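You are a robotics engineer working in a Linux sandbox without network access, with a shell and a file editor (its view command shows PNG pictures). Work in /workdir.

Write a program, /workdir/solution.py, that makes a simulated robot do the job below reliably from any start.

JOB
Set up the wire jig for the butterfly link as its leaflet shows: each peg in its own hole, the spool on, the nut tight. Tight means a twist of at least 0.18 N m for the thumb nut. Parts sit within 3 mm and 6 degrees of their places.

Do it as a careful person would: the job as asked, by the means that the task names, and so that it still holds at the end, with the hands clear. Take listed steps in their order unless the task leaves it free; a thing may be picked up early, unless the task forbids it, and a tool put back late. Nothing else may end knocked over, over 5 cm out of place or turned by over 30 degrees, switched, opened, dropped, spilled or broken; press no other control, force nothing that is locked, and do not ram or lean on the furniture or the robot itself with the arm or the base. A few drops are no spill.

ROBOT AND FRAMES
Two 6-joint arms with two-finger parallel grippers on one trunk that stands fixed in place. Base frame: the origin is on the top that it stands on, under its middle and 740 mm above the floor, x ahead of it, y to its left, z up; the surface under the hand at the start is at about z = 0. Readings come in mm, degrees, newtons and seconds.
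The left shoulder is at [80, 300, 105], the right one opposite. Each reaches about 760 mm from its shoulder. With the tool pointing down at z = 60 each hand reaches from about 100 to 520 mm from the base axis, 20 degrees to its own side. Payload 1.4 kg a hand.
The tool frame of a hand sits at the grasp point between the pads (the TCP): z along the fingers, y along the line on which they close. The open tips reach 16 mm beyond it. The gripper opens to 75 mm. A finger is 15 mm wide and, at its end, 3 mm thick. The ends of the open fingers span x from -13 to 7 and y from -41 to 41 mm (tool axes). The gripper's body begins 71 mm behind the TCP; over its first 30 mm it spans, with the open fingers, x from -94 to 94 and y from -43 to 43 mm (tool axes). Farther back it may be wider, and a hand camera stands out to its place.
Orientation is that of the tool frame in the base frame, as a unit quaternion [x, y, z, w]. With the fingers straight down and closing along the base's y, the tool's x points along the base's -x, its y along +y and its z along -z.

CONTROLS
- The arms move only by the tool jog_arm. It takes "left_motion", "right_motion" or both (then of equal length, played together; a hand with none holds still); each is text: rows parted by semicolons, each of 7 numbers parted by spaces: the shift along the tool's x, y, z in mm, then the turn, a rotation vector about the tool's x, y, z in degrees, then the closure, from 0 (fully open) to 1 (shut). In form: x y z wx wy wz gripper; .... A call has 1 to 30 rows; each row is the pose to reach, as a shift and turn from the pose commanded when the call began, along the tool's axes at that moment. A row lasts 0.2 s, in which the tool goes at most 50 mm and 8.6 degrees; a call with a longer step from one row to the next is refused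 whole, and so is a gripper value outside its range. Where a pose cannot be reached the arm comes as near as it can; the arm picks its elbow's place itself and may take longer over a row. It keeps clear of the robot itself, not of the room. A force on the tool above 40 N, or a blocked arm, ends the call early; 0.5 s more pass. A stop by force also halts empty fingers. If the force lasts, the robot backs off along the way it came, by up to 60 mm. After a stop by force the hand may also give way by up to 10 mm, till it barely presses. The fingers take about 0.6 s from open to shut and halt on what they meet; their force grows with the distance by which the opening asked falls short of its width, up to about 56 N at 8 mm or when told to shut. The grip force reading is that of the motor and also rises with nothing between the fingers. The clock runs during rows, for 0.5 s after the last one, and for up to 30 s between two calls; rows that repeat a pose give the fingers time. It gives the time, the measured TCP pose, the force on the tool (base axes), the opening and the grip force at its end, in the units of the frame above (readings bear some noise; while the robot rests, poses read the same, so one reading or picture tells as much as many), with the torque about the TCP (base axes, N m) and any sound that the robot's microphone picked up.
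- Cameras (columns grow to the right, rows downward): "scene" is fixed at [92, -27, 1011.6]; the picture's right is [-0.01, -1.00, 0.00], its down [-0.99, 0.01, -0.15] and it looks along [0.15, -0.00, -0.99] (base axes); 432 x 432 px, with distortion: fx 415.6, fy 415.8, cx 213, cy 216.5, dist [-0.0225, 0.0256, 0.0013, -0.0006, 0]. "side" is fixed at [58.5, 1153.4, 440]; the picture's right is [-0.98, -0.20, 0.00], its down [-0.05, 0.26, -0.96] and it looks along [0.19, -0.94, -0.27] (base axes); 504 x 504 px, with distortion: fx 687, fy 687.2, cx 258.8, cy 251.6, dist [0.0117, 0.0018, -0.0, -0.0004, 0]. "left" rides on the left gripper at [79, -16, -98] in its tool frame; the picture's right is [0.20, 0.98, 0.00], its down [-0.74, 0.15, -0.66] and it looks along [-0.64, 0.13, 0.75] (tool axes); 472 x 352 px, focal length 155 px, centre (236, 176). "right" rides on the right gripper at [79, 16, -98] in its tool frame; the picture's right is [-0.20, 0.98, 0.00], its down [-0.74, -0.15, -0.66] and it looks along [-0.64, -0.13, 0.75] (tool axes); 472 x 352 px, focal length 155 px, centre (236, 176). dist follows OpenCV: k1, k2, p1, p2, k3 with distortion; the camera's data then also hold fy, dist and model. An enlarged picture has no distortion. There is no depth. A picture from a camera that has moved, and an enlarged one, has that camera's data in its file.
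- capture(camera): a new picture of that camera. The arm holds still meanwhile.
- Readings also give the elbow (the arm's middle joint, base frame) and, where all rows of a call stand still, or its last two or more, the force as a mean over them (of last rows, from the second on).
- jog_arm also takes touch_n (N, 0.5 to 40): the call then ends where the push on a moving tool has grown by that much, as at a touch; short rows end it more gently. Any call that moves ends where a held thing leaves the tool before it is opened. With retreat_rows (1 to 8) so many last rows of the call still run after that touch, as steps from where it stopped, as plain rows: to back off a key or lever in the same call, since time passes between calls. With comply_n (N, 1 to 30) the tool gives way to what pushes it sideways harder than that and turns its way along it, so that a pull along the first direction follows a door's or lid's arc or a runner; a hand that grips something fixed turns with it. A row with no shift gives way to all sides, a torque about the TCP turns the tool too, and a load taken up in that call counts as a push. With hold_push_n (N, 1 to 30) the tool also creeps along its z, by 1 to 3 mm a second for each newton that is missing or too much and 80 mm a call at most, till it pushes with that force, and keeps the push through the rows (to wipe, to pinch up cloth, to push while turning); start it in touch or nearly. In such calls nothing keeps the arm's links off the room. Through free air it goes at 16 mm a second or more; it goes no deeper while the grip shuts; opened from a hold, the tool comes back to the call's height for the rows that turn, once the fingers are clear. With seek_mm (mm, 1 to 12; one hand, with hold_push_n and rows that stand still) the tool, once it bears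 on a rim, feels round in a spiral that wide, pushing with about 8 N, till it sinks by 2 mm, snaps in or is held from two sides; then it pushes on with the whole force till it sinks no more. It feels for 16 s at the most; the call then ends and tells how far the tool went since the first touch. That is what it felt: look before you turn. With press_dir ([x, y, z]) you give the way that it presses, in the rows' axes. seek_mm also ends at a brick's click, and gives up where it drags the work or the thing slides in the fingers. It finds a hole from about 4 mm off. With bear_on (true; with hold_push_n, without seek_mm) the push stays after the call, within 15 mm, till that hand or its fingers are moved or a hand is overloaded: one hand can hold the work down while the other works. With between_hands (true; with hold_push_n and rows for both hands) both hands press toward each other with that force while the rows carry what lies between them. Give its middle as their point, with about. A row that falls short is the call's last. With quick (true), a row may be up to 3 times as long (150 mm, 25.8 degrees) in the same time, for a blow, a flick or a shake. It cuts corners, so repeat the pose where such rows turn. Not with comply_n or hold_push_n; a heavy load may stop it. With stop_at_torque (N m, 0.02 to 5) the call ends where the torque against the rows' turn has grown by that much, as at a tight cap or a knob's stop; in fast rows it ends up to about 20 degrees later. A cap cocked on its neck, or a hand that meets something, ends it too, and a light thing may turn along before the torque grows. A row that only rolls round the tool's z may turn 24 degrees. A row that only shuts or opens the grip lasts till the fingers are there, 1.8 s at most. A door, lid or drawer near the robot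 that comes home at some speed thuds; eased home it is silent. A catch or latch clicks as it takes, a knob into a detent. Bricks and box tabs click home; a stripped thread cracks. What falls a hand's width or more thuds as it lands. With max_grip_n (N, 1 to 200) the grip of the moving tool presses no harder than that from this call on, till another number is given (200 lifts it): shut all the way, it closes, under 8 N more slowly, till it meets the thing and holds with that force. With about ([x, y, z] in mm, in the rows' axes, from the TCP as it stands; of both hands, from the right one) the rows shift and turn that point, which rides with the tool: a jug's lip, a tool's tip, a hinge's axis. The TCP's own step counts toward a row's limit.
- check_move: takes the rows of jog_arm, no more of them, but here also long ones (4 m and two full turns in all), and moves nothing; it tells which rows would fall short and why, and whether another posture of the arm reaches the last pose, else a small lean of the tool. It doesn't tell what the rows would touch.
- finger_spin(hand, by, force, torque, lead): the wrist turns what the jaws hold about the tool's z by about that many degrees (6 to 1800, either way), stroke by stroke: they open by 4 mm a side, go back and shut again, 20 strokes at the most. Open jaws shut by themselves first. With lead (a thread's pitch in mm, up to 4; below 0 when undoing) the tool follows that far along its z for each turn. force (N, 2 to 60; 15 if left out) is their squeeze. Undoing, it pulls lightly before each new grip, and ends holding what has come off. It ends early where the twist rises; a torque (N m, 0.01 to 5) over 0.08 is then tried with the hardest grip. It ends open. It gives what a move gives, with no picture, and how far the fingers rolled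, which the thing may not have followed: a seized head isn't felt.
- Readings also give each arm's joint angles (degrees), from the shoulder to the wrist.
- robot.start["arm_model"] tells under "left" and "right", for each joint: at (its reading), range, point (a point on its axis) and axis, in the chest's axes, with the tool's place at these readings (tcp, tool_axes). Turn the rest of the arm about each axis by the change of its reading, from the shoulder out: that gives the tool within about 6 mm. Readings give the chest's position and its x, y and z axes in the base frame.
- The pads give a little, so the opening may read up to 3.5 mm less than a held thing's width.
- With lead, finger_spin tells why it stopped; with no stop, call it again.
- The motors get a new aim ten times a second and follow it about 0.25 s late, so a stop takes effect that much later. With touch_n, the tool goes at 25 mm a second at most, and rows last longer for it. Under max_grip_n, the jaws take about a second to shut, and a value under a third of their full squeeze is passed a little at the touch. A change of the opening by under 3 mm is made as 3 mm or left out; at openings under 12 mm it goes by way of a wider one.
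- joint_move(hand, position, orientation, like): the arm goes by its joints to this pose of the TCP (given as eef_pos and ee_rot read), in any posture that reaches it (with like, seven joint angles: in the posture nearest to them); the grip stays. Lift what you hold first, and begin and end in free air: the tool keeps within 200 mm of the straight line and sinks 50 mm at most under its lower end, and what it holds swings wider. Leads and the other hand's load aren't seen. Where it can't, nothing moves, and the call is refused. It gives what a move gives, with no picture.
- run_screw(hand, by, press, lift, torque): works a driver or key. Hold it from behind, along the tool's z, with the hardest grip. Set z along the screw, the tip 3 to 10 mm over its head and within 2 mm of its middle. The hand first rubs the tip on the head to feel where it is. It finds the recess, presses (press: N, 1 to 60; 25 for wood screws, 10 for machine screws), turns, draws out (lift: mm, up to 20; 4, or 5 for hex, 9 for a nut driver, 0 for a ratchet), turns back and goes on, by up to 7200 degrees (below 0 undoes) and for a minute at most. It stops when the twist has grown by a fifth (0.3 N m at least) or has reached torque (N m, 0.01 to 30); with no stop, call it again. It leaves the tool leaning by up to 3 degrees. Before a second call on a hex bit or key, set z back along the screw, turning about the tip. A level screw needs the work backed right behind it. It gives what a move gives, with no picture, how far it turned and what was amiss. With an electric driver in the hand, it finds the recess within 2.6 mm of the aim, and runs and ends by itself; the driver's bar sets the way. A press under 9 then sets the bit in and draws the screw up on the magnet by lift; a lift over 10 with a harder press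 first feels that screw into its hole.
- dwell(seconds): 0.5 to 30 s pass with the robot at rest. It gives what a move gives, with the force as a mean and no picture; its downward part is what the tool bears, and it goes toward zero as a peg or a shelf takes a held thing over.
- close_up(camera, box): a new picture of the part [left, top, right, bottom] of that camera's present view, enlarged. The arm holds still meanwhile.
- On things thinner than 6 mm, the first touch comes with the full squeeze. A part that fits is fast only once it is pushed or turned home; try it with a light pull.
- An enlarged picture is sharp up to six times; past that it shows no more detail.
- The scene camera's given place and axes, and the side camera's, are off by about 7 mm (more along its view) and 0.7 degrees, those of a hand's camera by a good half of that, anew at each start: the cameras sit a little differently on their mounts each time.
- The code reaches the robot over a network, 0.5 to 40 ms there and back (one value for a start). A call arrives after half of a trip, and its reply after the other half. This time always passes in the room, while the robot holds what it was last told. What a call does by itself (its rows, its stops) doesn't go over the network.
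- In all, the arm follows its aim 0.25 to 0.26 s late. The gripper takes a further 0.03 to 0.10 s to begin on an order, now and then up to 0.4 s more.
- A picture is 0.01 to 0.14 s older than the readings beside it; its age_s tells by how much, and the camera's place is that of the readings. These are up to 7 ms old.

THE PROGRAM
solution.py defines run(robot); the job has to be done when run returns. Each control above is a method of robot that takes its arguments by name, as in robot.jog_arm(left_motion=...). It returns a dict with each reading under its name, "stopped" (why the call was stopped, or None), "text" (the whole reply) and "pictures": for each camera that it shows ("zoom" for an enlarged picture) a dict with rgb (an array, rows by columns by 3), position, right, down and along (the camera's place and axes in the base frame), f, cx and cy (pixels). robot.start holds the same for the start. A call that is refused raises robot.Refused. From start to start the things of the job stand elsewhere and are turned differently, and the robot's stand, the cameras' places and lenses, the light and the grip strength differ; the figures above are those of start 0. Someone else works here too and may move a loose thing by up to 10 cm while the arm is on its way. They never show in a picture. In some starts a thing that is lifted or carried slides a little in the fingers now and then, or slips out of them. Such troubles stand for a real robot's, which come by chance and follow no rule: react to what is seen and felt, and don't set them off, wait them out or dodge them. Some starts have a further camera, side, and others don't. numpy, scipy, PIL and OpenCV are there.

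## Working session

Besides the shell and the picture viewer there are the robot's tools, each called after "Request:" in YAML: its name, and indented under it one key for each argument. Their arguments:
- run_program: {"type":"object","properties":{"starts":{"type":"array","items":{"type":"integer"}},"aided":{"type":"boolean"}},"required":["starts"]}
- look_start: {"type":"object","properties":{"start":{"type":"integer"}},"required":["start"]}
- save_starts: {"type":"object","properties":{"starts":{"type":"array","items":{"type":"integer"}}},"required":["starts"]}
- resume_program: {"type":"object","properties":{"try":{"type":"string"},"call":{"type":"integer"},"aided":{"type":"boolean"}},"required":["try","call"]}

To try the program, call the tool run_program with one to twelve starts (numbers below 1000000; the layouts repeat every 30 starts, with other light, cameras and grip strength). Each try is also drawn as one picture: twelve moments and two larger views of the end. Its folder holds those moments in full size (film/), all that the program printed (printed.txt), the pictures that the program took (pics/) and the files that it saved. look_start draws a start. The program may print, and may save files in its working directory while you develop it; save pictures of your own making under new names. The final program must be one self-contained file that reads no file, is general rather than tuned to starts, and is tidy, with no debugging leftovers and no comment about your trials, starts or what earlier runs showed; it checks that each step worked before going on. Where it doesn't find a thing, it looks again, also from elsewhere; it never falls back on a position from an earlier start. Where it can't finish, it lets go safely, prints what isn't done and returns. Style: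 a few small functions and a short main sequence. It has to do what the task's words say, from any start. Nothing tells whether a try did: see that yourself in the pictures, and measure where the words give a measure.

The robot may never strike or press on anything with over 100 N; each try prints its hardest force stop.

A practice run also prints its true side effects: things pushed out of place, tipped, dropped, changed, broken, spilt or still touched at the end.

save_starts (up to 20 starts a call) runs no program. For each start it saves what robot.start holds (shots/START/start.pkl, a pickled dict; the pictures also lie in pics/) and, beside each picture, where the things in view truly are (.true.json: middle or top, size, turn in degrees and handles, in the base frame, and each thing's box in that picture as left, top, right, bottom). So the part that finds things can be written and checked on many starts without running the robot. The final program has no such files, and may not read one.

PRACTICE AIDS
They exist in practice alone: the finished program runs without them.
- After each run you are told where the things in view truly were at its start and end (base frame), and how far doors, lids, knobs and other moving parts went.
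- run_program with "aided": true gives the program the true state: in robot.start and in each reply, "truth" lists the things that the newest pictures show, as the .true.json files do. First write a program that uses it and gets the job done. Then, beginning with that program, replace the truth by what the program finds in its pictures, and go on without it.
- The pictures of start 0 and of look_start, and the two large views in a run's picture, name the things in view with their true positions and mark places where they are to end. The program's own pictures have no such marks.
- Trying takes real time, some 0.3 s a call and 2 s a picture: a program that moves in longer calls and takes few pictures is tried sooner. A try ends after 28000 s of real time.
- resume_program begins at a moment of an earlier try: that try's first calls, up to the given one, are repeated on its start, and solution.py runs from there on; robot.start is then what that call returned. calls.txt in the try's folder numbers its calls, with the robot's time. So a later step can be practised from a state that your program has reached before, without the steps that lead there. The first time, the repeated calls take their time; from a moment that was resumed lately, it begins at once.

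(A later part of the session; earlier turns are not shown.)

```bash
cd /workdir && cat src/s2b_parts.py src/s2c_survey.py
```

```text
# ---------------------------------------------------------------- seeing the parts

def ramp(values, zero, one):
    return np.clip((values - zero) / (one - zero), 0, 1)


def tint(rgb, kind):
    """How much each pixel has the colour of that kind of part, from 0 to 1."""
    hue, saturation, value = cv2.split(cv2.cvtColor(rgb / 255, cv2.COLOR_RGB2HSV))

    def near(middle, width, least):
        return ramp(np.abs((hue - middle + 180) % 360 - 180), width + 4, width) * ramp(saturation, least - .12, least)

    if kind == "collar":
        return ramp(saturation, .36, .26) * ramp(value, .25, .45)
    if kind == "spool":
        return np.maximum(ramp(value, .6, .45) * (1 - near(125, 55, .15)), near(24, 10, .65))
    if kind == "nut":
        return np.maximum(near(48, 14, .56), ramp(value, .95, 1) * near(52, 14, .1))
    return near(*{"blue": (222, 18, .33), "red": (358, 10, .52), "yellow": (50, 10, .52)}[kind])


@functools.lru_cache(maxsize=None)
def own_outline(shape, polar, distance):
    """Visible edges (points, directions, weights) of a shape seen from a place in its x-z plane."""
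    eye = distance * np.array([np.sin(np.radians(polar)) + 1e-6, 0, np.cos(np.radians(polar))])
    corners = np.array(shape.profile, float)
    sides = np.roll(corners, -1, 0) - corners
    normals, edges = unit(sides[:, ::-1] * [1, -1]), []
    for i, (r, z) in enumerate(corners):
        angles = np.linspace(0, 2 * np.pi, int(2 * np.pi * r), endpoint=False)
        cos, sin = np.cos(angles), np.sin(angles)
        before, after = (out * (eye[0] * cos - r) + up * (eye[2] - z) > 0 for out, up in normals[[i - 1, i]])
        crease = .6 if normals[i - 1] @ normals[i] < .5 else shape.chamfer_contrast
        edges.append(np.c_[r * cos, r * sin, z + 0 * cos, -sin, cos, 0 * cos, (before ^ after) + crease * (before & after)])
        out, up = normals[i]
        if out > .1 and abs(r - up * (eye[2] - z) / out) < eye[0]:
            cos = (r - up * (eye[2] - z) / out) / eye[0]
            line = corners[i] + np.arange(.5, norm(sides[i]))[:, None] * unit(sides[i])
            for sin in np.sqrt(1 - cos ** 2) * np.array([-1, 1]):
                plane = np.array([[cos, sin, 0], [0, 0, 1]])
                edges.append(np.c_[line @ plane, np.tile([*unit(sides[i]) @ plane, 1], (len(line), 1))])
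    edges = np.vstack(edges)
    sight = edges[:, None, :3] + unit(eye - edges[:, :3])[:, None] * np.arange(1, 45, 1.5)[:, None]
    off_axis = np.hypot(sight[..., 0], sight[..., 1])
    outside = corners[:np.argmax(corners[:, 1]) + 1]
    blocked = (off_axis >= 1.23 * shape.bore) & (off_axis < np.interp(sight[..., 2], *outside.T[::-1], 0, 0) - .2)
    edges = edges[(edges[:, 6] > 0) & ~blocked.any(1)]
    return edges[:, :3], edges[:, 3:6], edges[:, 6]


def outline(part, view):
    """The part's visible edges: their places, pixels, normals in the picture and weights."""
    eye = apply(inv(part.pose), view.eye)
    points, directions, weights = own_outline(part.shape, round(angle_between(UP, eye)), 1.2 ** round(np.log(norm(eye)) / np.log(1.2)))
    pose = part.pose @ turn("z", np.degrees(np.arctan2(eye[1], eye[0])))
    points = apply(pose, points)
    pixels = view.pixels(points)
    along = unit(view.pixels(points + .1 * directions @ pose[:3, :3].T) - pixels)
    return points, pixels, along[:, ::-1] * [1, -1], weights


def evidence(view, kind, blur):
    """For each pixel, the direction of its edge (as a doubled angle) and whether it has the part's colour."""
    image = cv2.GaussianBlur(np.log(view.rgb + 25), (0, 0), .7)
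    image += image - image.mean(2, keepdims=True)
    slope = cv2.Sobel(image, -1, 1, 0) + 1j * cv2.Sobel(image, -1, 0, 1)
    field = (slope ** 2).sum(2) / ((np.abs(slope) ** 2).sum(2) + .25 ** 2)
    edges = cv2.GaussianBlur(np.dstack([field.real, field.imag]), (0, 0), blur)
    return np.dstack([edges, tint(view.rgb, kind)]).astype(np.float32)


def template(part, view, reach):
    """What the evidence looks like about a part that lies in the middle of the view."""
    points, pixels, normals, weights = outline(part, view)
    pixels = np.round(pixels - view.middle + reach).astype(np.int32)
    doubled = (normals[:, 0] + 1j * normals[:, 1]) ** 2 * weights / part.shape.girth
    image = np.zeros((2 * reach + 1, 2 * reach + 1, 3), np.float32)
    np.add.at(image, (pixels[:, 1], pixels[:, 0], slice(0, 2)), np.c_[doubled.real, doubled.imag])
    body = np.zeros(image.shape[:2], np.float32)
    pin = ((points - part.centre) @ part.axis < -part.shape.half - .1) & (part.shape.bore == 0)
    cv2.fillConvexPoly(body, cv2.convexHull(pixels[~pin]), 1)
    around = cv2.dilate(body, np.ones((5, 5))) - body
    image[..., 2] = .5 * body / body.sum() - .3 * (part.shape.bore == 0) * around / around.sum()
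    return image, .25 * weights.sum() / part.shape.girth


def match(view, kind, centre, radius, axes, scale, blur=1.):
    """Score the part for each axis, row and column about the centre; also gives a place's line of sight."""
    size = SHAPES[kind].size + 3
    view, reach = view.facing(centre, radius + size, scale), int(size * scale)
    field, scores = evidence(view, kind, blur), []
    for axis in axes:
        image, cost = template(Part(kind, frame_along(axis, centre)), view, reach)
        scores.append(cv2.matchTemplate(field, image, cv2.TM_CCORR) - cost)
    return np.array(scores), lambda row, col: view.rays([col + reach, row + reach])


def resting(kind, axis, eye, ray):
    """The part, slid along a line of sight till it touches what lies under it."""
    rim = SHAPES[kind].surface() @ frame_along(axis, eye)[:3, :3].T
    heights = np.arange(60., 0, -.5)
    centres = eye + ray * ((heights - eye[2]) / ray[2])[:, None]
    points = centres[:, None] + rim
    gaps = np.min([points[..., 2]] + [box_distance(points, box + [[2, 2, 0], [-2, -2, 0]]) for box in (BOARD, PLATE, RACK)], axis=(0, 2))
    return Part(kind, frame_along(axis, centres[np.argmax(gaps < .25)]))


def edge_offsets(view, pixels, normals, reach):
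    """How far along its normal the nearest clear edge lies from each pixel, and how clear it is."""
    steps = np.arange(-np.ceil(reach) - 1, np.ceil(reach) + 1.1, .5)
    lines = sample(view.smooth, pixels[:, None] + normals[:, None] * steps[:, None])
    slope = np.gradient(lines, .5, axis=1)
    strength = norm(2 * slope - slope.mean(2, keepdims=True), axis=2) / (lines.mean((1, 2))[:, None] + 25)
    strength = ndimage.gaussian_filter1d(strength, 1.2, axis=1)
    left, middle, right = strength[:, :-2], strength[:, 1:-1], strength[:, 2:]
    merit = (middle >= left) * (middle > right) * np.sqrt(middle) * np.exp(-(steps[1:-1] / reach) ** 2)
    best = np.arange(len(pixels)), merit.argmax(1)
    left, middle, right = left[best], middle[best], right[best]
    offsets = steps[1:-1][best[1]] + .25 * (right - left) / np.maximum(2 * middle - left - right, 1e-9)
    clear = (merit[best] > 0) * middle ** 2 / (middle ** 2 + .035 ** 2)
    return offsets * (clear > 0), clear


def refine(part, view, spread):
    """Fit the part's pose to the edges in the view. The spread (mm, degrees) tells how far off it may be."""
    prior, total, part = 1 / np.square(spread), np.zeros(6), Part(part.kind, part.pose)
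    for reach in (2., 1.5, 1., 1., .7, .7, .5):
        points, pixels, normals, weights = outline(part, view)
        weights, scale = weights * view.shows(points), view.f / ((part.centre - view.eye) @ view.pose[:3, 2])
        offsets, clear = edge_offsets(view, pixels, normals, max(reach * scale, 1.5))
        pull = np.stack([((view.pixels(points + .01 * way) - pixels) * normals).sum(1) for way in np.eye(3)], 1) * 100
        slope = np.c_[pull, np.radians(np.cross(points - part.centre, pull))]
        agree = clear / (1 + (offsets / max(.35 * reach * scale, .6)) ** 2) ** 2
        trust = weights ** 2 * agree / (1 + .15 * scale) ** 2
        step = np.linalg.solve(np.diag(prior) + slope.T @ (slope * trust[:, None]), slope.T @ (trust * offsets) - prior * total)
        total += step
        part.pose = screw(np.r_[part.centre + step[:3], step[3:]]) @ frame(part.pose[:3, :3])
    part.score = (weights * (agree - .25)).sum() / part.shape.girth
    return part


def locate(guess, view, radius, axes, spread):
    """The pose near the guess, starting from one of the axes, that best explains the view."""
    scores, ray = match(view, guess.kind, guess.centre, radius, axes, 2.)
    merits, found = scores.max((1, 2)), []
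    for i, farther in itertools.product(np.argsort(-merits)[:5], (-1.4, 0, 1.4)):
        sight = ray(*np.unravel_index(scores[i].argmax(), scores[i].shape))
        centre = view.eye + sight * (norm(guess.centre - view.eye) + farther * spread[2])
        found.append(refine(Part(guess.kind, frame_along(axes[i], centre)), view, spread))
        found[-1].score += merits[i]
    return max(found, key=lambda part: part.score)


def all_axes(kind):
    return directions(15, 180 if SHAPES[kind].stem else 90)


def axes_near(axis):
    return directions(7, 14) @ frame_along(axis, (0, 0, 0))[:3, :3].T


def levelled(part, view):
    """The part fitted again as standing or lying exactly, if it nearly does."""
    axis = -part.axis if part.tilt > 90 and not part.shape.stem else part.axis
    if 6 < part.tilt % 90 < 84:
        return Part(part.kind, frame_along(axis, part.centre), part.score)
    axis = axis * ([0, 0, 1] if abs(axis[2]) > .5 else [1, 1, 0])
    return Part(part.kind, refine(Part(part.kind, frame_along(axis, part.centre)), view, [3, 3, 3, .4, .4, 5]).pose, part.score)


def likely_places(kind, tiles):
    """The places in the tiles (view, centre, radius) that look most like that kind of part."""
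    axes, found = directions(20, 60) if kind in ("collar", "nut") else directions(60, 60), []
    for view, centre, radius in tiles:
        scores, ray = match(view, kind, centre, radius, axes, 1.)
        best = scores.max(0)
        peaks = np.argwhere((best == ndimage.maximum_filter(best, 15)) & (best > .4))
        found += [(best[row, col], axes[scores[:, row, col].argmax()], view.eye, ray(row, col)) for row, col in peaks]
    places = []
    for _, *sight in sorted(found, key=lambda peak: -peak[0]):
        centre = resting(kind, *sight).centre
        on_leaflet = centre[1] > LEAFLET_FOOT + 5 and LEAFLET_SPAN[0] - 20 < centre[0] < LEAFLET_SPAN[1] + 20
        if not on_leaflet and box_distance(centre, BASKET) > 0 and all(norm(centre - other) > 13 for other in places):
            places.append(centre)
            yield centre


def seen_from_afar(kind, view, centre):
    axes = all_axes(kind)
    scores, ray = match(view, kind, centre, 6, axes, 2.)
    scores[0] += .1
    i, row, col = np.unravel_index(scores.argmax(), scores.shape)
    part = resting(kind, axes[i], view.eye, ray(row, col))
    part.score = scores.max()
    return part


def survey(cell, tiles):
    """Add to the known parts those that the tiles show."""
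    for kind in ("blue", "red", "spool", "yellow", "nut", "collar"):
        missing = len(PATTERN.get(kind, [kind])) - sum(part.kind == kind for part in cell.parts)
        free = (place for place in likely_places(kind, tiles)
                if all(norm((place - part.centre)[:2]) > part.shape.radius + 4 for part in cell.parts))
        found = [seen_from_afar(kind, look(cell, tiles[0][0].arm, place, 40), place)
                 for place in itertools.islice(free, missing and missing + 1)]
        note('survey', kind, [(p.centre.round(0).tolist(), round(p.tilt), round(float(p.score), 2)) for p in found])  #dbg
        cell.parts += [part for part in sorted(found, key=lambda part: -part.score)[:missing] if part.score > .7]
```

```bash
cd /workdir && cat src/s3_arm.py src/s4_plan.py src/s5_cell.py
```

```text
# ---------------------------------------------------------------- the arms

JOINTS = [0, 1, 3, 4, 5, 6]
OPEN = 75.
TIP = 16.


def finger_back(z):
    """Tool x of a finger's sloping edge; its straight edge, toward the camera, is at x = 7."""
    return np.interp(z, [-50, -38, -14, TIP], [-97, -56, -28.5, -5])


def hand_spheres(opening, side):
    """Spheres (x, y, z, radius) that outline the hand in the tool frame, padded away from the tips."""
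    spheres = []
    for z, sign in itertools.product([16, 13, 10, 6, 2, -3, -9, -16, -24, -32, -40, -50, -60], (-1, 1)):
        thickness, pad = 3 + (TIP - z) * .25, (TIP - z) * .06
        for x in np.linspace(finger_back(z), 7, 4 + int((TIP - z) / 10)):
            spheres += [(x, sign * (opening / 2 + y), z, pad) for y in (0, thickness)]
    reach = max(38., opening / 2 + 18)
    spheres += [(x, y * reach, -73, 16) for x in (-82, -55, -28, -2) for y in (-1, -.5, 0, .5, 1)]
    spheres += [(-43, 0, z, 36) for z in (-105, -135, -165, -195)] + [(-82, 0, -102, 24)]
    spheres += [(x, -side * 12, -120 + x * .12, 12) for x in (5, 25, 45, 65)] + [(93, -side * 16, -108, 23)]
    return np.array(spheres, float)


def camera_pose(picture):
    axes = np.column_stack([picture["right"], picture["down"], picture["along"]])
    return frame(Rotation.from_matrix(axes).as_matrix(), picture["position"])


class Arm:
    """One arm: its kinematics, the errors found in them, and its moves."""

    def __init__(self, cell, name):
        self.cell, self.name, self.side = cell, name, 1 if name == "left" else -1
        start = cell.robot.start
        model = start["arm_model"][name]
        self.home, self.limits = np.array(model["at"])[JOINTS], np.array(model["range"])[JOINTS]
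        self.points = np.array(model["point"])[JOINTS] + start["chest position"]
        self.axes = unit(np.array(model["axis"])[JOINTS])
        self.home_pose = frame(Rotation.from_matrix(np.array(model["tool_axes"]).T).as_matrix(),
                               np.add(model["tcp"], start["chest position"]))
        self.mount = inv(self.reading) @ camera_pose(start["pictures"][name])
        self.lens, self.offsets, self.stand_error = self.mount, np.zeros(6), np.zeros(3)
        self.tool_error, self.local = np.eye(4), np.eye(4)
        self.closure, self.held = 0., None

    @property
    def reading(self):
        state = self.cell.state
        return frame(Rotation.from_quat(state[self.name + "_ee_rot"]).as_matrix(), state[self.name + "_eef_pos"])

    @property
    def joints(self):
        return np.array(self.cell.state[self.name + "_joint angles"])[JOINTS]

    @property
    def opening(self):
        return self.cell.state[self.name + "_opening"]

    @property
    def pose(self):
        return self.local @ self.corrected(self.reading, self.joints)

    @property
    def base(self):
        return self.cell.base @ shift(self.stand_error)

    @property
    def foot(self):
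        return apply(self.base, self.points[0])

    def chain(self, joints):
        """The tool's pose and each joint's point and axis in the base frame."""
        rotation, position, points, axes = np.eye(3), np.zeros(3), [], []
        for point, axis, angle in zip(self.points, self.axes, np.radians(joints - self.home)):
            points.append(rotation @ point + position)
            axes.append(rotation @ axis)
            rotation = rotation @ cv2.Rodrigues(axis * angle)[0]
            position = points[-1] - rotation @ point
        return frame(rotation, position) @ self.home_pose, np.array(points), np.array(axes)

    def forward(self, joints):
        return self.base @ self.chain(joints + self.offsets)[0] @ self.tool_error

    def corrected(self, reading, joints):
        """Where the tool truly is when the motors read this pose."""
        return self.forward(joints) @ inv(self.chain(joints)[0]) @ reading

    def solve(self, pose, near=None, margin=3.):
        """The joint readings that put the tool at the pose, or None."""
        goal = inv(self.base) @ pose @ inv(self.tool_error)
        if near is None:
            away = goal[:3, 3] - 150 * goal[:3, 2] - self.points[0]
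            near = np.array([np.degrees(np.arctan2(away[1], away[0])) * self.axes[0, 2], 20, 85, 55, 90, 0])
        joints, weight, last = near.copy(), np.array([1, 1, 1, 3, 3, 3.]), np.inf
        for _ in range(30):
            tool, points, axes = self.chain(joints + self.offsets)
            twist = np.degrees(cv2.Rodrigues(goal[:3, :3] @ tool[:3, :3].T)[0][:, 0])
            error = np.r_[goal[:3, 3] - tool[:3, 3], twist] * weight
            if norm(error) < .03:
                return joints
            if abs(last - norm(error)) < .005 * last:
                break
            last = norm(error)
            slope = np.vstack([np.radians(np.cross(axes, tool[:3, 3] - points)).T, axes.T]) * weight[:, None]
            step = np.linalg.solve(slope.T @ slope + .02 * np.eye(6), slope.T @ error)
            joints = np.clip(joints + step * min(1, 35 / np.abs(step).max()),
                             self.limits[:, 0] + margin, self.limits[:, 1] - margin)
        return None

    def slack(self, joints):
        """Degrees to the nearest joint limit."""
        return np.minimum(joints - self.limits[:, 0], self.limits[:, 1] - joints).min()

    def spheres(self, joints, hand):
        """The hand's spheres and those of wrist and forearm, placed in the room."""
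        tool, points, _ = self.chain(joints + self.offsets)
        links = np.vstack([np.linspace(points[2], points[3], 5), points[4]])
        centres = apply(self.base, np.vstack([apply(tool @ self.tool_error, hand[:, :3]), links]))
        return centres, np.r_[hand[:, 3], [45.] * len(links)]

    def rows(self, steps):
        return "; ".join(" ".join(f"{value:.3f}" for value in (*step, self.closure)) for step in steps)

    def jog(self, steps, **options):
        return self.cell.call("jog_arm", **{self.name + "_motion": self.rows(steps)}, **options)

    def step_to(self, pose):
        """The row that takes the tool from where it is to the pose."""
        joints = self.solve(inv(self.local) @ pose, self.joints, margin=0.)
        if joints is None:
            raise Trouble(f"the {self.name} arm cannot reach there")
        return unscrew(inv(self.reading) @ self.chain(joints)[0])

    def move(self, pose, pace=20., **options):
        """Go in a straight line, by at most pace mm a row."""
        step = self.step_to(pose)
        count = int(np.clip(np.ceil(max(norm(step[:3]) / pace, norm(step[3:]) / 6)), 1, 30))
        return self.jog([step * (i + 1) / count for i in range(count)], **options)

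    def settle(self, pose, within=.8, tries=6):
        """Repeat small moves until the soft joints have come to the pose."""
        for _ in range(tries):
            error = unscrew(inv(self.pose) @ pose)
            if norm(error[:3]) < within and norm(error[3:]) < 1.2:
                break
            self.move(pose)

    def follow(self, path):
        """Go through a row of joint readings."""
        poses = [self.reading] + [self.chain(joints)[0] for joints in path]
        for first in range(0, len(path), 20):
            steps = [unscrew(inv(poses[first]) @ pose) for pose in poses[first + 1:first + 21]]
            if self.jog(steps)["stopped"]:
                raise Trouble(f"the {self.name} arm was stopped on its way")

    def grip(self, opening, **options):
        self.closure = float(np.clip(1 - opening / OPEN, 0, 1))
        return self.jog([np.zeros(6)] * 2, **options)


# ---------------------------------------------------------------- keeping clear of things

def room_distance(cell, points, ignore=()):
    """Distance from each point to the table, the furniture, the robot's stands and the parts."""
    x, y, z = points.T
    leaflet = np.maximum.reduce([(LEAFLET_FOOT - y) * np.cos(LEAFLET_LEAN) + z * np.sin(LEAFLET_LEAN),
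                                 LEAFLET_SPAN[0] - x, x - LEAFLET_SPAN[1], z - 270])
    in_base = apply(inv(cell.base), points)
    found = [z, leaflet, cylinder_distance(points - STUD * [1, 1, 0], 4, 0, STUD_TOP),
             cylinder_distance(in_base, 56, 0, 45), cylinder_distance(in_base, 40, 0, 90),
             cylinder_distance(in_base + np.outer(z, [.35, 0, 0]), 35, 0, 1000)]
    found += [box_distance(points, box) for box in (BOARD, PLATE, RACK, BASKET)]
    found += [cylinder_distance(in_base - arm.points[0] * [1, 1, 0], 55, 0, 140) for arm in cell.arms]
    found += [part.distance(points) for part in cell.parts if part not in ignore]
    return np.min(found, axis=0)


def loaded_hand(arm):
    """The hand's spheres as it is now, with one for what it holds."""
    hand = hand_spheres(arm.opening, arm.side)
    if arm.held is None:
        return hand
    shape = arm.held.shape
    return np.vstack([hand, [*arm.held.centre, np.hypot(shape.radius, shape.half)],
                      [*apply(arm.held.pose, [0, 0, -shape.half - shape.stem]), shape.stem_radius]])


def clearance(arm, joints, hand, ignore=()):
    centres, radii = arm.spheres(joints, hand)
    return (room_distance(arm.cell, centres, ignore) - radii).min()


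def gap_between(first, second):
    """The least gap between two sets of spheres."""
    (a, radii_a), (b, radii_b) = first, second
    squares = (a * a).sum(1)[:, None] + (b * b).sum(1) - 2 * a @ b.T
    return (np.sqrt(np.maximum(squares, 0)) - radii_a[:, None] - radii_b).min()


def joint_line(arm, start, goal):
    """Joint readings from start to goal, in steps that fit a row."""
    poses = [arm.chain(joints)[0] for joints in np.linspace(start, goal, 9)]
    steps = np.array([unscrew(inv(a) @ b) for a, b in zip(poses, poses[1:])])
    count = int(np.ceil(8 * max(norm(steps[:, :3], axis=1).max() / 36, norm(steps[:, 3:], axis=1).max() / 7, .01)))
    return list(np.linspace(start, goal, count + 1)[1:])


def raised(arm, joints, height):
    """A posture with the tool so much higher, leaning outward if it has to."""
    pose = arm.forward(joints)
    outward = unit((pose[:3, 3] - arm.foot) * [1, 1, 0])
    for lean in (0, 12, 25):
        goal = screw(np.r_[pose[:3, 3] + height * (UP - .3 * outward), np.cross(outward, UP) * lean]) @ frame(pose[:3, :3])
        found = arm.solve(goal, joints)
        if found is not None:
            return found
    return joints


def travel(arm, goal):
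    """Go to a posture by the shortest of some ways that keep clear of everything."""
    start, hand, other = arm.joints, loaded_hand(arm), arm.cell.other(arm)
    other_spheres = other.spheres(other.joints, loaded_hand(other))

    def room(joints):
        return min(clearance(arm, joints, hand), gap_between(arm.spheres(joints, hand), other_spheres))

    def ways():
        yield [start, goal]
        for height in (30, 60, 100):
            first, last = raised(arm, start, height), raised(arm, goal, height)
            yield [start, first, last, goal]
            yield [start, first, np.r_[(first[0] + last[0]) / 2, -15, 100, 65, 90, (first[5] + last[5]) / 2], last, goal]

    ends, best = (room(start), room(goal)), (-np.inf, None)
    for stops in ways():
        path = [joints for a, b in zip(stops, stops[1:]) for joints in joint_line(arm, a, b)]
        checks = np.vstack([np.linspace(a, b, 3)[1:] for a, b in zip([start] + path, path)])
        wanted = np.minimum.reduce([np.full(len(checks), 22.), ends[0] - 2 + 2. * np.arange(len(checks)),
                                    ends[1] - 2 + 2. * np.arange(len(checks))[::-1]])
        spare = min(room(joints) - least for joints, least in zip(checks, wanted))
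        best = max(best, (spare, path), key=lambda way: way[0])
        if spare >= 0:
            break
    if best[0] < -14:
        raise Trouble(f"no clear way for the {arm.name} arm")
    arm.local = np.eye(4)
    arm.follow(best[1])


def park(arm):
    """Fold the arm over its stand, out of the scene camera's way."""
    goal = np.array([55. * arm.side * arm.axes[0, 2], -35, 108, 80, 90, 0])
    if np.abs(arm.joints - goal).max() > 5:
        travel(arm, goal)


def heading_from(arm, position):
    away = position - arm.foot
    return np.degrees(np.arctan2(away[1], away[0]))


# ---------------------------------------------------------------- the robot in its room

class Cell:
    """The robot, its latest readings and what is known of the things before it."""

    def __init__(self, robot):
        self.robot, self.state = robot, robot.start
        self.base, self.scene_pose, self.parts = np.eye(4), np.eye(4), []
        self.arms = [Arm(self, "left"), Arm(self, "right")]

    def other(self, arm):
        return self.arms[arm is self.arms[0]]

    def call(self, control, **arguments):
        try:
            reply = getattr(self.robot, control)(**arguments)
        except self.robot.Refused as refusal:
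            raise Trouble(f"{control} was refused: {refusal}") from refusal
        if "left_eef_pos" in reply:
            self.state = reply
        return reply


def survey_postures(arm):
    """Some unlike postures from which the hand's camera overlooks the jig's holes."""
    field, hand = HOLES.mean(0), hand_spheres(OPEN, arm.side)
    for swing, pitch in ((0, 8), (-60, 15), (60, 15), (15, 35), (-25, 0)):
        for scale, extra in itertools.product((1, .6, .3), (0, 10, 20)):
            pose = tool_pose(field, heading_from(arm, field) + swing * scale, pitch + extra) @ shift([-25, 0, -115])
            joints = arm.solve(pose, margin=5.)
            if joints is not None and clearance(arm, joints, hand) > 25:
                yield joints
                break


def finger_outline():
    """Points on the open fingers' outline in the tool frame, and the outline's direction there."""
    corners = np.array([[7, 7.35, -10.8], [7, 2.7, TIP], [7, 0, TIP], [-5, 0, TIP], [-28.5, 0, -14]]) + [0, OPEN / 2, 0]
    edges = [np.c_[np.linspace(a, b, count + 2)[1:-1] * [1, sign, 1], np.tile(unit(a - b) * [sign, 1, sign], (count, 1))]
             for sign in (1, -1) for a, b, count in zip(corners, corners[1:], (16, 3, 8, 16))]
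    return np.hsplit(np.vstack(edges), 2)


def find_lens(arm, views):
    """The camera's pose in the tool frame, from the fingers' outline against several backgrounds."""
    view, (points, along), error = views[0], finger_outline(), np.zeros(6)
    view.rgb, view.pose = np.mean([other.rgb for other in views], axis=0), arm.mount
    normals = unit(view.pixels(points + along) - view.pixels(points))[:, ::-1] * [1, -1]
    local, light = apply(inv(arm.mount), points), np.log(view.smooth.mean(2) + 10)
    for step in (2.5, .8):
        trials = error[:3] + step * np.array(list(itertools.product(range(-6, 7), repeat=3))) * [1, 1, 1.5]
        pixels = view.project(local - trials[:, None])
        contrast = sample(light, pixels + 3 * step * normals) - sample(light, pixels - 3 * step * normals)
        error[:3] = trials[np.tanh(3 * contrast).mean(1).argmax()]

    def seen(values):
        return view.project(apply(inv(screw(values)), local))

    for reach in (5, 3, 2):
        pixels = seen(error)
        offsets, clear = edge_offsets(view, pixels, normals, reach)
        error = least_squares(lambda values: np.r_[2 * clear * (((seen(values) - pixels) * normals).sum(1) - offsets),
                                                   values / np.repeat([8, .3], 3)], error, loss="soft_l1").x
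    return arm.mount @ screw(error)


def fit_errors(cell, sights):
    """Find the robot's place and each arm's offsets from sights of the jig."""
    base = cell.base
    spread = np.r_[25, 25, 1, np.tile([1.2, .5, 1.2, 2.5, 2.5, 2.5, 2, 1, 2.5, .4, .4, .4, 4, 4, 4], 2)]

    def adopt(values):
        cell.base = base @ screw([*values[:2], 0, 0, 0, values[2]])
        for arm, own in zip(cell.arms, values[3:].reshape(2, -1)):
            arm.offsets, arm.tool_error = own[:6], screw(own[6:12])
            arm.stand_error = own[12:] + (arm.home_pose - arm.chain(arm.home + arm.offsets)[0])[:3, 3]

    def errors(values):
        adopt(values)
        misses = [unscrew(inv(view.arm.corrected(view.reading, view.joints)) @ view.pose @ inv(view.arm.lens)) for view in sights]
        return np.r_[values / spread, (misses / np.array([.6, .6, .6, .2, .25, .4])).ravel()]

    adopt(least_squares(errors, np.zeros(len(spread)), loss="soft_l1", f_scale=2.).x)


def calibrate(cell):
    """Let each hand's camera look at its fingers and at the jig, and learn the arm's errors from that."""
    sights = []
    for arm in cell.arms:
        fingers, before = [], len(sights)
        for joints in survey_postures(arm):
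            travel(arm, joints)
            fingers.append(look_at_hand(arm, [0, 0, 10], 58))
            doubt = 25 if len(sights) > before else 70
            view = look(cell, arm, HOLES.mean(0), 60 + doubt)
            if len(register(view, doubt, (30, 10))) >= 31:
                sights.append(view)
                fit_errors(cell, sights)
        park(arm)
        if len(sights) < before + 2:
            raise Trouble(f"the {arm.name} camera did not see the jig")
        arm.lens = find_lens(arm, fingers)
        fit_errors(cell, sights)
```

```bash
cd /workdir && cat src/s6_grasp.py src/s7_act.py; cat my/build.sh my/devlog.py my/off.py
```

```text
# ---------------------------------------------------------------- choosing how to hold a part

@dataclass
class Stance:
    """A way for an arm to have a part between its fingers."""
    cost: float
    arm: Arm = None
    hold: np.ndarray = None
    pose: np.ndarray = None
    opening: float = OPEN
    way: np.ndarray = None
    ready: np.ndarray = None


def cheapest(stances):
    return min(stances, key=lambda stance: stance.cost, default=Stance(np.inf))


def body_hold(kind, pitch):
    """The part in the tool frame, held by its body with the fingers pitched against its axis."""
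    return Part(kind, shift([.5, 0, TIP - 4]) @ turn("y", pitch - 180))


def stem_hold(kind, pitch):
    """The part in the tool frame, held by its stem: from the side at a pitch of -90, from below at -180."""
    shape = SHAPES[kind]
    past_corner = [np.interp(pitch, [-180, -135, -90], [-6, 0, 3.5]), 0, shape.half + .22 * shape.stem]
    return Part(kind, shift([7, 0, TIP]) @ turn("y", pitch - 180) @ shift(past_corner))


def by_stem(hold):
    return (hold.centre - [0, 0, TIP - 4]) @ hold.axis > hold.shape.half + 2


def width(hold):
    return 2 * (hold.shape.stem_radius if by_stem(hold) else hold.shape.radius)


def strain(arm, *postures):
    return sum(.12 * max(0, 14 - arm.slack(joints)) + .003 * abs(joints[5]) for joints in postures)


def stances(arm, part, hold, back=40.):
    """The ways in which the arm can hold the part so, coming from above, with a cost for tight places."""
    cell, hands = arm.cell, {width(hold) + play: hand_spheres(width(hold) + play, arm.side) for play in (13, 8)}
    for angle in range(0, 360, 15):
        pose = part.pose @ turn("z", angle) @ inv(hold.pose)
        if pose[2, 2] > -.6:
            continue
        way, options = unit(UP - pose[:3, 1] * pose[2, 1]), []
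        for (opening, hand), rise in itertools.product(hands.items(), (0, 2, 4)[:1 if by_stem(hold) else 3]):
            gaps = room_distance(cell, apply(pose, hand[:, :3]) + rise * way, [part]) - hand[:, 3]
            options.append((.15 * np.exp(-gaps / 2.5).sum() + np.exp(2 - gaps.min()) + .1 * rise ** 2 - .1 * (opening - width(hold) - 13), opening, rise))
            if options[-1][0] < .5 or gaps.min() < -8:
                break
        cost, opening, rise = min(options)
        pose = shift(rise * way) @ pose
        joints = arm.solve(pose) if cost < 30 else None
        ready = None if joints is None else arm.solve(shift(back * way) @ pose, joints)
        if ready is not None:
            room = min(clearance(arm, ready, hands[opening], [part]) - 3, clearance(arm, joints, hands[opening][-1:]))
            sight = part.centre + unit(apply(pose, arm.lens[:3, 3]) - part.centre) * np.arange(20, 90, 10)[:, None]
            blocked = max(0, 9 - room_distance(cell, sight, [part]).min())
            yield Stance(cost + strain(arm, joints, ready) + .2 * blocked + np.exp(1 - room / 3) + 4 * abs(pose[2, 1]),
                         arm, Part(part.kind, inv(pose) @ part.pose), pose, opening, way, ready)


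def entry_height(seat):
    """How far above its seat a part begins to enter the hole or to pass over the stud."""
    shape = seat.shape
    return STUD_TOP - seat.centre[2] + shape.half + shape.stem if shape.bore else shape.stem


def seat_stance(arm, seat, hold):
    return cheapest(stances(arm, seat, hold, entry_height(seat) + (14 if seat.shape.bore else 28)))


def holds_for(part):
    """Holds that lead on, the best first: (cost, hold, whether the part can go straight to its seat)."""
    kind, pitches = part.kind, [0, 10, -10, 20, -20, 30, -30, 40]
    holds = [(.06 * abs(pitch), body_hold(kind, pitch), True) for pitch in (pitches if kind != "nut" else [0])]
    if part.shape.stem and part.tilt > (130 if part.shape.bore else 75):
        holds += [(8 + .05 * abs(pitch + part.tilt), stem_hold(kind, pitch), False) for pitch in range(-90, -211, -15)]
    if part.shape.bore or part.tilt > 20:
        middles = [0 if part.tilt < 110 else 180] if part.shape.bore else [90, -90]
        holds += [(16 + .06 * abs(pitch), body_hold(kind, middle + pitch), False) for middle in middles for pitch in pitches]
    return sorted(holds, key=lambda hold: hold[0])


def plan_grasp(cell, parts, seat):
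    """The part that is easiest to bring to the seat, and the stance in which to take it."""
    best, onward = (np.inf, None, None), {}
    options = [(*hold, part) for part in parts for hold in holds_for(part)]
    for (cost, hold, direct, part), arm in itertools.product(sorted(options, key=lambda option: option[0]), cell.arms):
        key = arm, hold.pose.tobytes()
        if direct and cost < best[0] and key not in onward:
            onward[key] = seat_stance(arm, seat, hold).cost
        cost += onward.get(key, np.inf) if direct else 0
        if cost < best[0]:
            stance = cheapest(stances(arm, part, hold))
            best = min(best, (cost + stance.cost, part, stance), key=lambda option: option[0])
    if best[1] is None:
        raise Trouble(f"no way to take the {seat.kind}")
    note('plan', seat.kind, best[1].centre, round(best[1].tilt), best[2].arm.name, 'cost', best[0], best[2].cost, 'hold', best[2].hold.centre, best[2].hold.axis, 'open', best[2].opening, best[2].ready)  #dbg
    return best[1:]


def plan_rest(arm):
    """A free place on the board where the held part can be laid, so that it can be taken better."""
    cell, held = arm.cell, arm.held
    places = np.array([[x, y, BOARD[1, 2]] for x in range(-215, 240, 15) for y in range(-70, 160, 15)], float)
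    around = directions(30, 90)[-12:]
    free = [place for place in places if room_distance(cell, place + 6 * UP + np.vstack([r * around for r in (0, 12, 24, 38)])).min() > 5]
    if held.shape.bore:
        axes = [-UP * np.sign(held.axis[2])]
        next_hold = body_hold(held.kind, 0) if held.axis[2] < 0 else stem_hold(held.kind, -180)
    else:
        axes, next_hold = around, stem_hold(held.kind, -90)
    options = []
    for place, axis in itertools.product(sorted(free, key=lambda place: norm(place) + abs(norm(place - arm.foot) - 330))[:40:4], axes):
        rest = resting(held.kind, axis, place + 100 * UP, -UP)
        stance = cheapest(stances(arm, rest, held, 30))
        if stance.cost < 20:
            again = cheapest(stance for other in cell.arms for stance in stances(other, rest, next_hold))
            options.append((stance.cost + again.cost, rest, stance))
            if options[-1][0] < 4:
                break
    if not options:
        raise Trouble(f"nowhere to lay the {held.kind}")
    return min(options, key=lambda option: option[0])[1:]


def plan_meeting(giver):
    """Postures in which the other arm can take, by its body, the part that the giver holds by its stem."""
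    cell, taker = giver.cell, giver.cell.other(giver)
    hold = body_hold(giver.held.kind, 0)
    hold.pose = shift([0, 0, 1.5 * (hold.shape.bore > 0)]) @ hold.pose
    opening, best = width(hold) + 14, (Stance(np.inf), None, None)

    def postures(arm, held, place, hand):
        for angle in range(0, 360, 20):
            pose = place @ turn("z", angle) @ inv(held.pose)
            joints = arm.solve(pose, margin=8.) if pose[2, 2] < .35 else None
            ready = None if joints is None else arm.solve(pose @ shift([0, 0, -45]), joints)
            if ready is not None and min(clearance(arm, posture, hand) for posture in (joints, ready)) > 20:
                centres, radii = arm.spheres(joints, hand[hand[:, 2] < -20])
                yield pose, joints, ready, (centres, radii)

    for (x, z), dip, swing in itertools.product(((290, 130), (240, 170), (330, 200)), (45, 25, 65, 5), (0, 25, -25)):
        centre = apply(cell.base, [x, 0, z])
        place = tool_pose(centre, heading_from(taker, centre) + swing * taker.side - 20 * taker.side, 90 - dip) @ turn("y", 180)
        gives = list(postures(giver, giver.held, place, hand_spheres(giver.opening, giver.side)))
        takes = postures(taker, hold, place, hand_spheres(opening + 25, taker.side)) if gives else []
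        for (_, given, _, giver_spheres), (pose, joints, ready, spheres) in itertools.product(gives, takes):
            gap = gap_between(giver_spheres, spheres)
            cost = strain(giver, given) + strain(taker, joints, ready) + 5 * np.exp(-gap / 12)
            if gap > 8 and cost < best[0].cost:
                best = Stance(cost, taker, hold, pose, opening, -pose[:3, 2], ready), given, gap
        if best[0].cost < 1.2:
            break
    if best[1] is None:
        raise Trouble("the hands cannot meet")
    note('meeting', best[0].cost, best[2], best[0].pose[:3, 3], best[0].way, best[0].ready, best[1])  #dbg
    return best[:2]


# ---------------------------------------------------------------- handling the parts

def sight_part(arm, part, radius, axes):
    """The part as the hand's camera shows it, within the radius of where it is expected."""
    view = look(arm.cell, arm, part.centre, part.shape.size + radius + 3)
    seen = locate(part, view, radius, axes, [min(radius, 12) / 2] * 3 + [6] * 3)
    seen = levelled(locate(seen, view, 3, axes_near(seen.axis), [3, 3, 3, 5, 5, 5]), view)
    note('sight', part.kind, seen.centre, 'moved', seen.centre - part.centre, 'tilt', seen.tilt, 'turned', angle_between(seen.axis, part.axis), 'score', seen.score); shot(view, seen)  #dbg
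    if seen.score < .85:
        raise Trouble(f"the {part.kind} is not where it was")
    return seen


def sight_held(arm):
    """Check that the part is still in the fingers and see how it sits there."""
    held = arm.held
    if not -5 < arm.opening - width(held) < 2:
        raise Trouble(f"the {held.kind} is not in the fingers")
    view = look_at_hand(arm, held.centre, held.shape.size + 10)
    axes = np.array([turn("y", angle)[:3, :3] @ unit(held.axis * [1, 0, 1]) for angle in range(-30, 31, 6)])
    seen = locate(held, view, 8, axes, [2, 2, 2, 3, 5, 3])
    note('held', seen.centre, 'moved', seen.centre - held.centre, 'axis', seen.axis, 'turned', angle_between(seen.axis, held.axis), 'score', seen.score, 'open', arm.opening); shot(view, seen)  #dbg
    if seen.score < .5:
        raise Trouble(f"the {held.kind} sits badly in the fingers")
    arm.held = seen


def sight_jig(arm):
    """Correct the hand's pose by the holes that its camera shows."""
    view = look(arm.cell, arm, HOLES.mean(0), 62)
    before = view.pose
    holes = register(view, 8, (3, 1.2))
    if len(holes) == 0:
        raise Trouble("the jig's holes are not to be seen")
    was = arm.pose  #dbg
    arm.local = view.pose @ inv(before) @ arm.local
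    note('jig', len(holes), unscrew(inv(was) @ arm.pose))  #dbg


def close_on(stance, part):
    """Bring the fingers round the part, led by the camera, and shut them."""
    arm = stance.arm
    arm.grip(stance.opening)
    for back in (part.shape.half + 12, 0):
        arm.settle(shift(back * stance.way) @ aligned(stance.pose, stance.hold.pose, part.pose), within=1.5)
        part = sight_part(arm, part, 6, axes_near(part.axis))
        arm.settle(shift(back * stance.way) @ aligned(stance.pose, stance.hold.pose, part.pose), within=1.2)
    arm.held = Part(part.kind, inv(arm.pose) @ part.pose)
    note('closing', arm.held.centre - stance.hold.centre, arm.held.axis)  #dbg
    arm.held.pose[1, 3] = 0
    arm.grip(0, max_grip_n=30)


def pick(stance, part):
    """Take the part up. Gives False if it turns out to lie otherwise than was thought."""
    arm, cell = stance.arm, stance.arm.cell
    park(cell.other(arm))
    travel(arm, stance.ready)
    arm.grip(stance.opening + 20)
    seen = sight_part(arm, part, 20, all_axes(part.kind))
    if angle_between(seen.axis, part.axis) > 10 or abs(seen.centre[2] - part.centre[2]) > 7:
        part.pose = resting(part.kind, seen.axis, seen.centre + 100 * UP, -UP).pose
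        if angle_between(seen.axis, (stance.pose @ stance.hold.pose)[:3, 2]) > 10:
            return False
    close_on(stance, seen)
    cell.parts.remove(part)
    arm.move(shift(35 * UP) @ arm.pose, pace=8)
    sight_held(arm)
    return True


def let_go(arm, opening, away):
    part, arm.held = Part(arm.held.kind, arm.pose @ arm.held.pose), None
    arm.grip(opening)
    arm.move(shift(away) @ arm.pose, pace=10)
    return part


def lay_down(arm):
    rest, stance = plan_rest(arm)
    note('lay', rest.centre, rest.axis, stance.cost)  #dbg
    travel(arm, stance.ready)
    pose = aligned(stance.pose, arm.held.pose, rest.pose)
    arm.settle(shift(6 * UP) @ pose, within=2)
    r = arm.move(shift(-5 * UP) @ pose, pace=1.5, touch_n=6)
    note('laid', (arm.pose @ arm.held.pose)[:3, 3] - rest.centre, r['stopped'])  #dbg
    let_go(arm, stance.opening, 35 * stance.way)
    arm.cell.parts.append(rest)


def hand_over(giver):
    stance, joints = plan_meeting(giver)
    taker = stance.arm
    travel(giver, joints)
    sight_held(giver)
    taker.grip(stance.opening + 20)
    travel(taker, stance.ready)
    part = Part(giver.held.kind, giver.pose @ giver.held.pose)
    close_on(stance, sight_part(taker, part, 20, axes_near(part.axis)))
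    sight_held(taker)
    let_go(giver, giver.opening + 14, -45 * giver.pose[:3, 2])
    park(giver)
    sight_held(taker)
    return taker


def insert(arm, seat):
    """Lead the held part into its hole or over the stud, down to its seat."""
    stance, entry = seat_stance(arm, seat, arm.held), entry_height(seat)
    travel(arm, stance.ready)
    sight_held(arm)
    pose = aligned(stance.pose, arm.held.pose, seat.pose)
    nose = [0, 0, -seat.shape.half - seat.shape.stem]
    miss = lambda: apply(arm.pose @ arm.held.pose, nose) - apply(seat.pose, nose)  #dbg
    for height in (7, 2.5, 2.5):
        sight_jig(arm)
        arm.settle(shift((entry + height) * UP) @ pose, within=.6 if height < 5 else 1.5)
        note('hover', miss(), arm.cell.state[arm.name + '_ft_force'])  #dbg
    for height in np.arange(entry, entry - 3 if seat.kind == 'nut' else -4, -2.):
        r = arm.jog([np.r_[-2 * arm.pose[2, :3], 0, 0, 0]])
        note('down', height, miss(), r[arm.name + '_ft_force'], r['stopped'])  #dbg
    if seat.kind == 'nut':
        for _ in range(4):
            r = arm.cell.call('finger_spin', hand=arm.name, by=1800, lead=1.25, torque=.25)
            note('spin', miss(), r['text'][:400])  #dbg
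    let_go(arm, stance.opening, 30 * stance.way)
    seen = sight_part(arm, seat, 14, axes_near(UP))
    arm.cell.parts.append(seat)


def install(cell, seat):
    for _ in range(5):
        part, stance = plan_grasp(cell, [part for part in cell.parts if part.kind == seat.kind and not part.fitted], seat)
        if not pick(stance, part):
            continue
        arm = hand_over(stance.arm) if by_stem(stance.arm.held) else stance.arm
        if seat_stance(arm, seat, arm.held).cost < 15 and (seat.kind != "nut" or arm.held.tilt > 172):
            return insert(arm, seat)
        lay_down(arm)


def seats():
    """Where the parts belong, in the leaflet's order."""
    places = [(kind, HOLES[7 * row + col]) for kind, holes in PATTERN.items() for row, col in holes]
    places += [("spool", STUD), ("collar", STUD + 30 * UP), ("nut", STUD + 44 * UP)]
    return [Part(kind, shift(place + SHAPES[kind].half * UP), fitted=True) for kind, place in places]


def run(robot):
    cell = Cell(robot)
    find_jig(cell)
    for arm in cell.arms:
        park(arm)
    calibrate(cell)
    survey(cell, [(look(cell, None, centre, 175), centre, 150) for centre in TILES])
    for seat in seats():
        install(cell, seat)
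#!/bin/bash
cd /workdir; cat src/s*.py "$@" my/devlog.py > solution.py; python3 -m py_compile solution.py
import pickle, time, traceback
np.set_printoptions(precision=2, suppress=True, linewidth=200)
class Rec:
    def __init__(s, robot):
        s._r = robot; s.start = robot.start; s.Refused = robot.Refused; s.log = []; s.notes = []
    def __getattr__(s, name):
        def f(**k):
            try: r = getattr(s._r, name)(**k)
            except s.Refused as e:
                s.log.append((name, k, str(e))); raise
            s.log.append((name, k, r)); return r
        return f
    def save(s):
        pickle.dump((s.start, s.notes), open('head.pkl', 'wb'))
        for i in range(0, len(s.log), 60): pickle.dump(s.log[i:i+60], open(f'log{i//60:03d}.pkl', 'wb'))
        open('notes.txt', 'w').write('\n'.join(f'{i} {n}' for i, n in s.notes) + '\n')
def note(*a):
    REC.notes.append((len(REC.log), ' '.join(f'{x:.2f}' if isinstance(x, float) else str(x) for x in a)))
def truth(cell):
    tr = cell.robot.start['truth']; return tr if isinstance(tr, list) else tr['things']
def kind_of(name):
    for k in SHAPES:
        if k in name and 'cone' not in name: return k
_run = run
def run(robot):
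    global REC
    REC = Rec(robot)
    try: _run(REC)
    except Exception:
        note(traceback.format_exc()); print(traceback.format_exc()[-600:])
    REC.save()
SHOTS = []
def shot(v, p):
    out = 200; c = v.pixels(p.centre); r = (p.shape.size + 8) * v.f / ((p.centre - v.eye) @ v.pose[:3, 2]); n = max(int(2 * r), 4)
    im = cv2.resize(cv2.getRectSubPix(v.rgb.astype(np.uint8)[..., ::-1].copy(), (n, n), (float(c[0]), float(c[1]))), (out, out), interpolation=cv2.INTER_AREA)
    im = (255 * (im / 255.) ** .75).astype(np.uint8)
    pts, px, _, w = outline(p, v)
    for u, ww in zip(px, w * v.shows(pts)):
        if ww > .2: cv2.circle(im, tuple(np.round(((u - c) * out / n + out / 2 - .5) * 16).astype(int).tolist()), 4, (0, 255, 0) if ww > .9 else (255, 0, 255), -1, cv2.LINE_AA, 4)
    cv2.putText(im, f'{len(REC.log)} {p.score:.2f}', (2, 12), 0, .45, (255, 255, 0)); SHOTS.append(im)
_save = Rec.save
def save(s):
    _save(s)
    for k in range(0, len(SHOTS), 48):
        ims = SHOTS[k:k + 48]; ims += [ims[0] * 0] * (-len(ims) % 8)
        cv2.imwrite(f'shots{k // 48}.jpg', np.vstack([np.hstack(ims[i:i + 8]) for i in range(0, len(ims), 8)]))
Rec.save = save
# offline helpers: exec this to get the program's namespace + log loading + replay
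import glob,pickle,sys,os,time,json
sys.path.insert(0,'/workdir/my')
from sheet import sheet
exec(compile(''.join(open(f).read() for f in sorted(glob.glob('/workdir/src/s*.py'))),'/workdir/solution.py','exec'))
np.set_printoptions(precision=2, suppress=True, linewidth=200)
def note(*a): print(*a)
def load(run):
    d=glob.glob(f'/workdir/runs/{run}')[-1];st,notes=pickle.load(open(d+'/head.pkl','rb'))
    return st,[x for f in sorted(glob.glob(d+'/log[0-9]*.pkl')) for x in pickle.load(open(f,'rb'))],notes
def kind_of(name):
    for k in SHAPES:
        if k in name and 'cone' not in name: return k
class Replay:
    class Refused(Exception): pass
    def __init__(s,run): s.start,s.log,s.notes=load(run);s.i=0
    def __getattr__(s,name):
        def f(**k):
            n,kk,r=s.log[s.i];s.i+=1
            assert n==name,(s.i,n,name)
            if isinstance(r,str): raise s.Refused(r)
            return r
        return f
DSS=[1,3,4,9,10,12,13,14,16,17,30]
def ds(s):
    D=pickle.load(open(f'/workdir/my/ds_{s}.pkl','rb'))
    for v in D['fing']+D['tiles']+D['sights']+[t[k] for t in D['th'] for k in('scene','hand') if t[k]]: v.rgb=v.rgb.astype(np.float32)
    return D
def bgr(v): return np.clip(v.rgb,0,255).astype(np.uint8)[...,::-1].copy()
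def crop(im,c,h,out=None):
    r=cv2.getRectSubPix(im,(int(2*h),int(2*h)),(float(c[0]),float(c[1])))
    return cv2.resize(r,(out,out),interpolation=cv2.INTER_CUBIC) if out else r
def label(im,s): cv2.putText(im,s,(2,12),0,.4,(255,0,255));return im
def draw(v,p,out=128,rad=30,txt='',least=.2):
    c=v.pixels(p.centre);r=rad*v.f/((p.centre-v.eye)@v.pose[:3,2]);im=crop(bgr(v),c,r,out);k=out/int(2*r)
    pts,px,n,w=outline(p,v);w=w*v.shows(pts)
    for u,ww in zip(px,w):
        if ww>least: cv2.circle(im,tuple(np.round(((u-c)*k+out/2-.5)*16).astype(int)),4,(0,255,0) if ww>.9 else (255,0,255),-1,cv2.LINE_AA,4)
    return label(im,txt)
def shot(*a): pass
```

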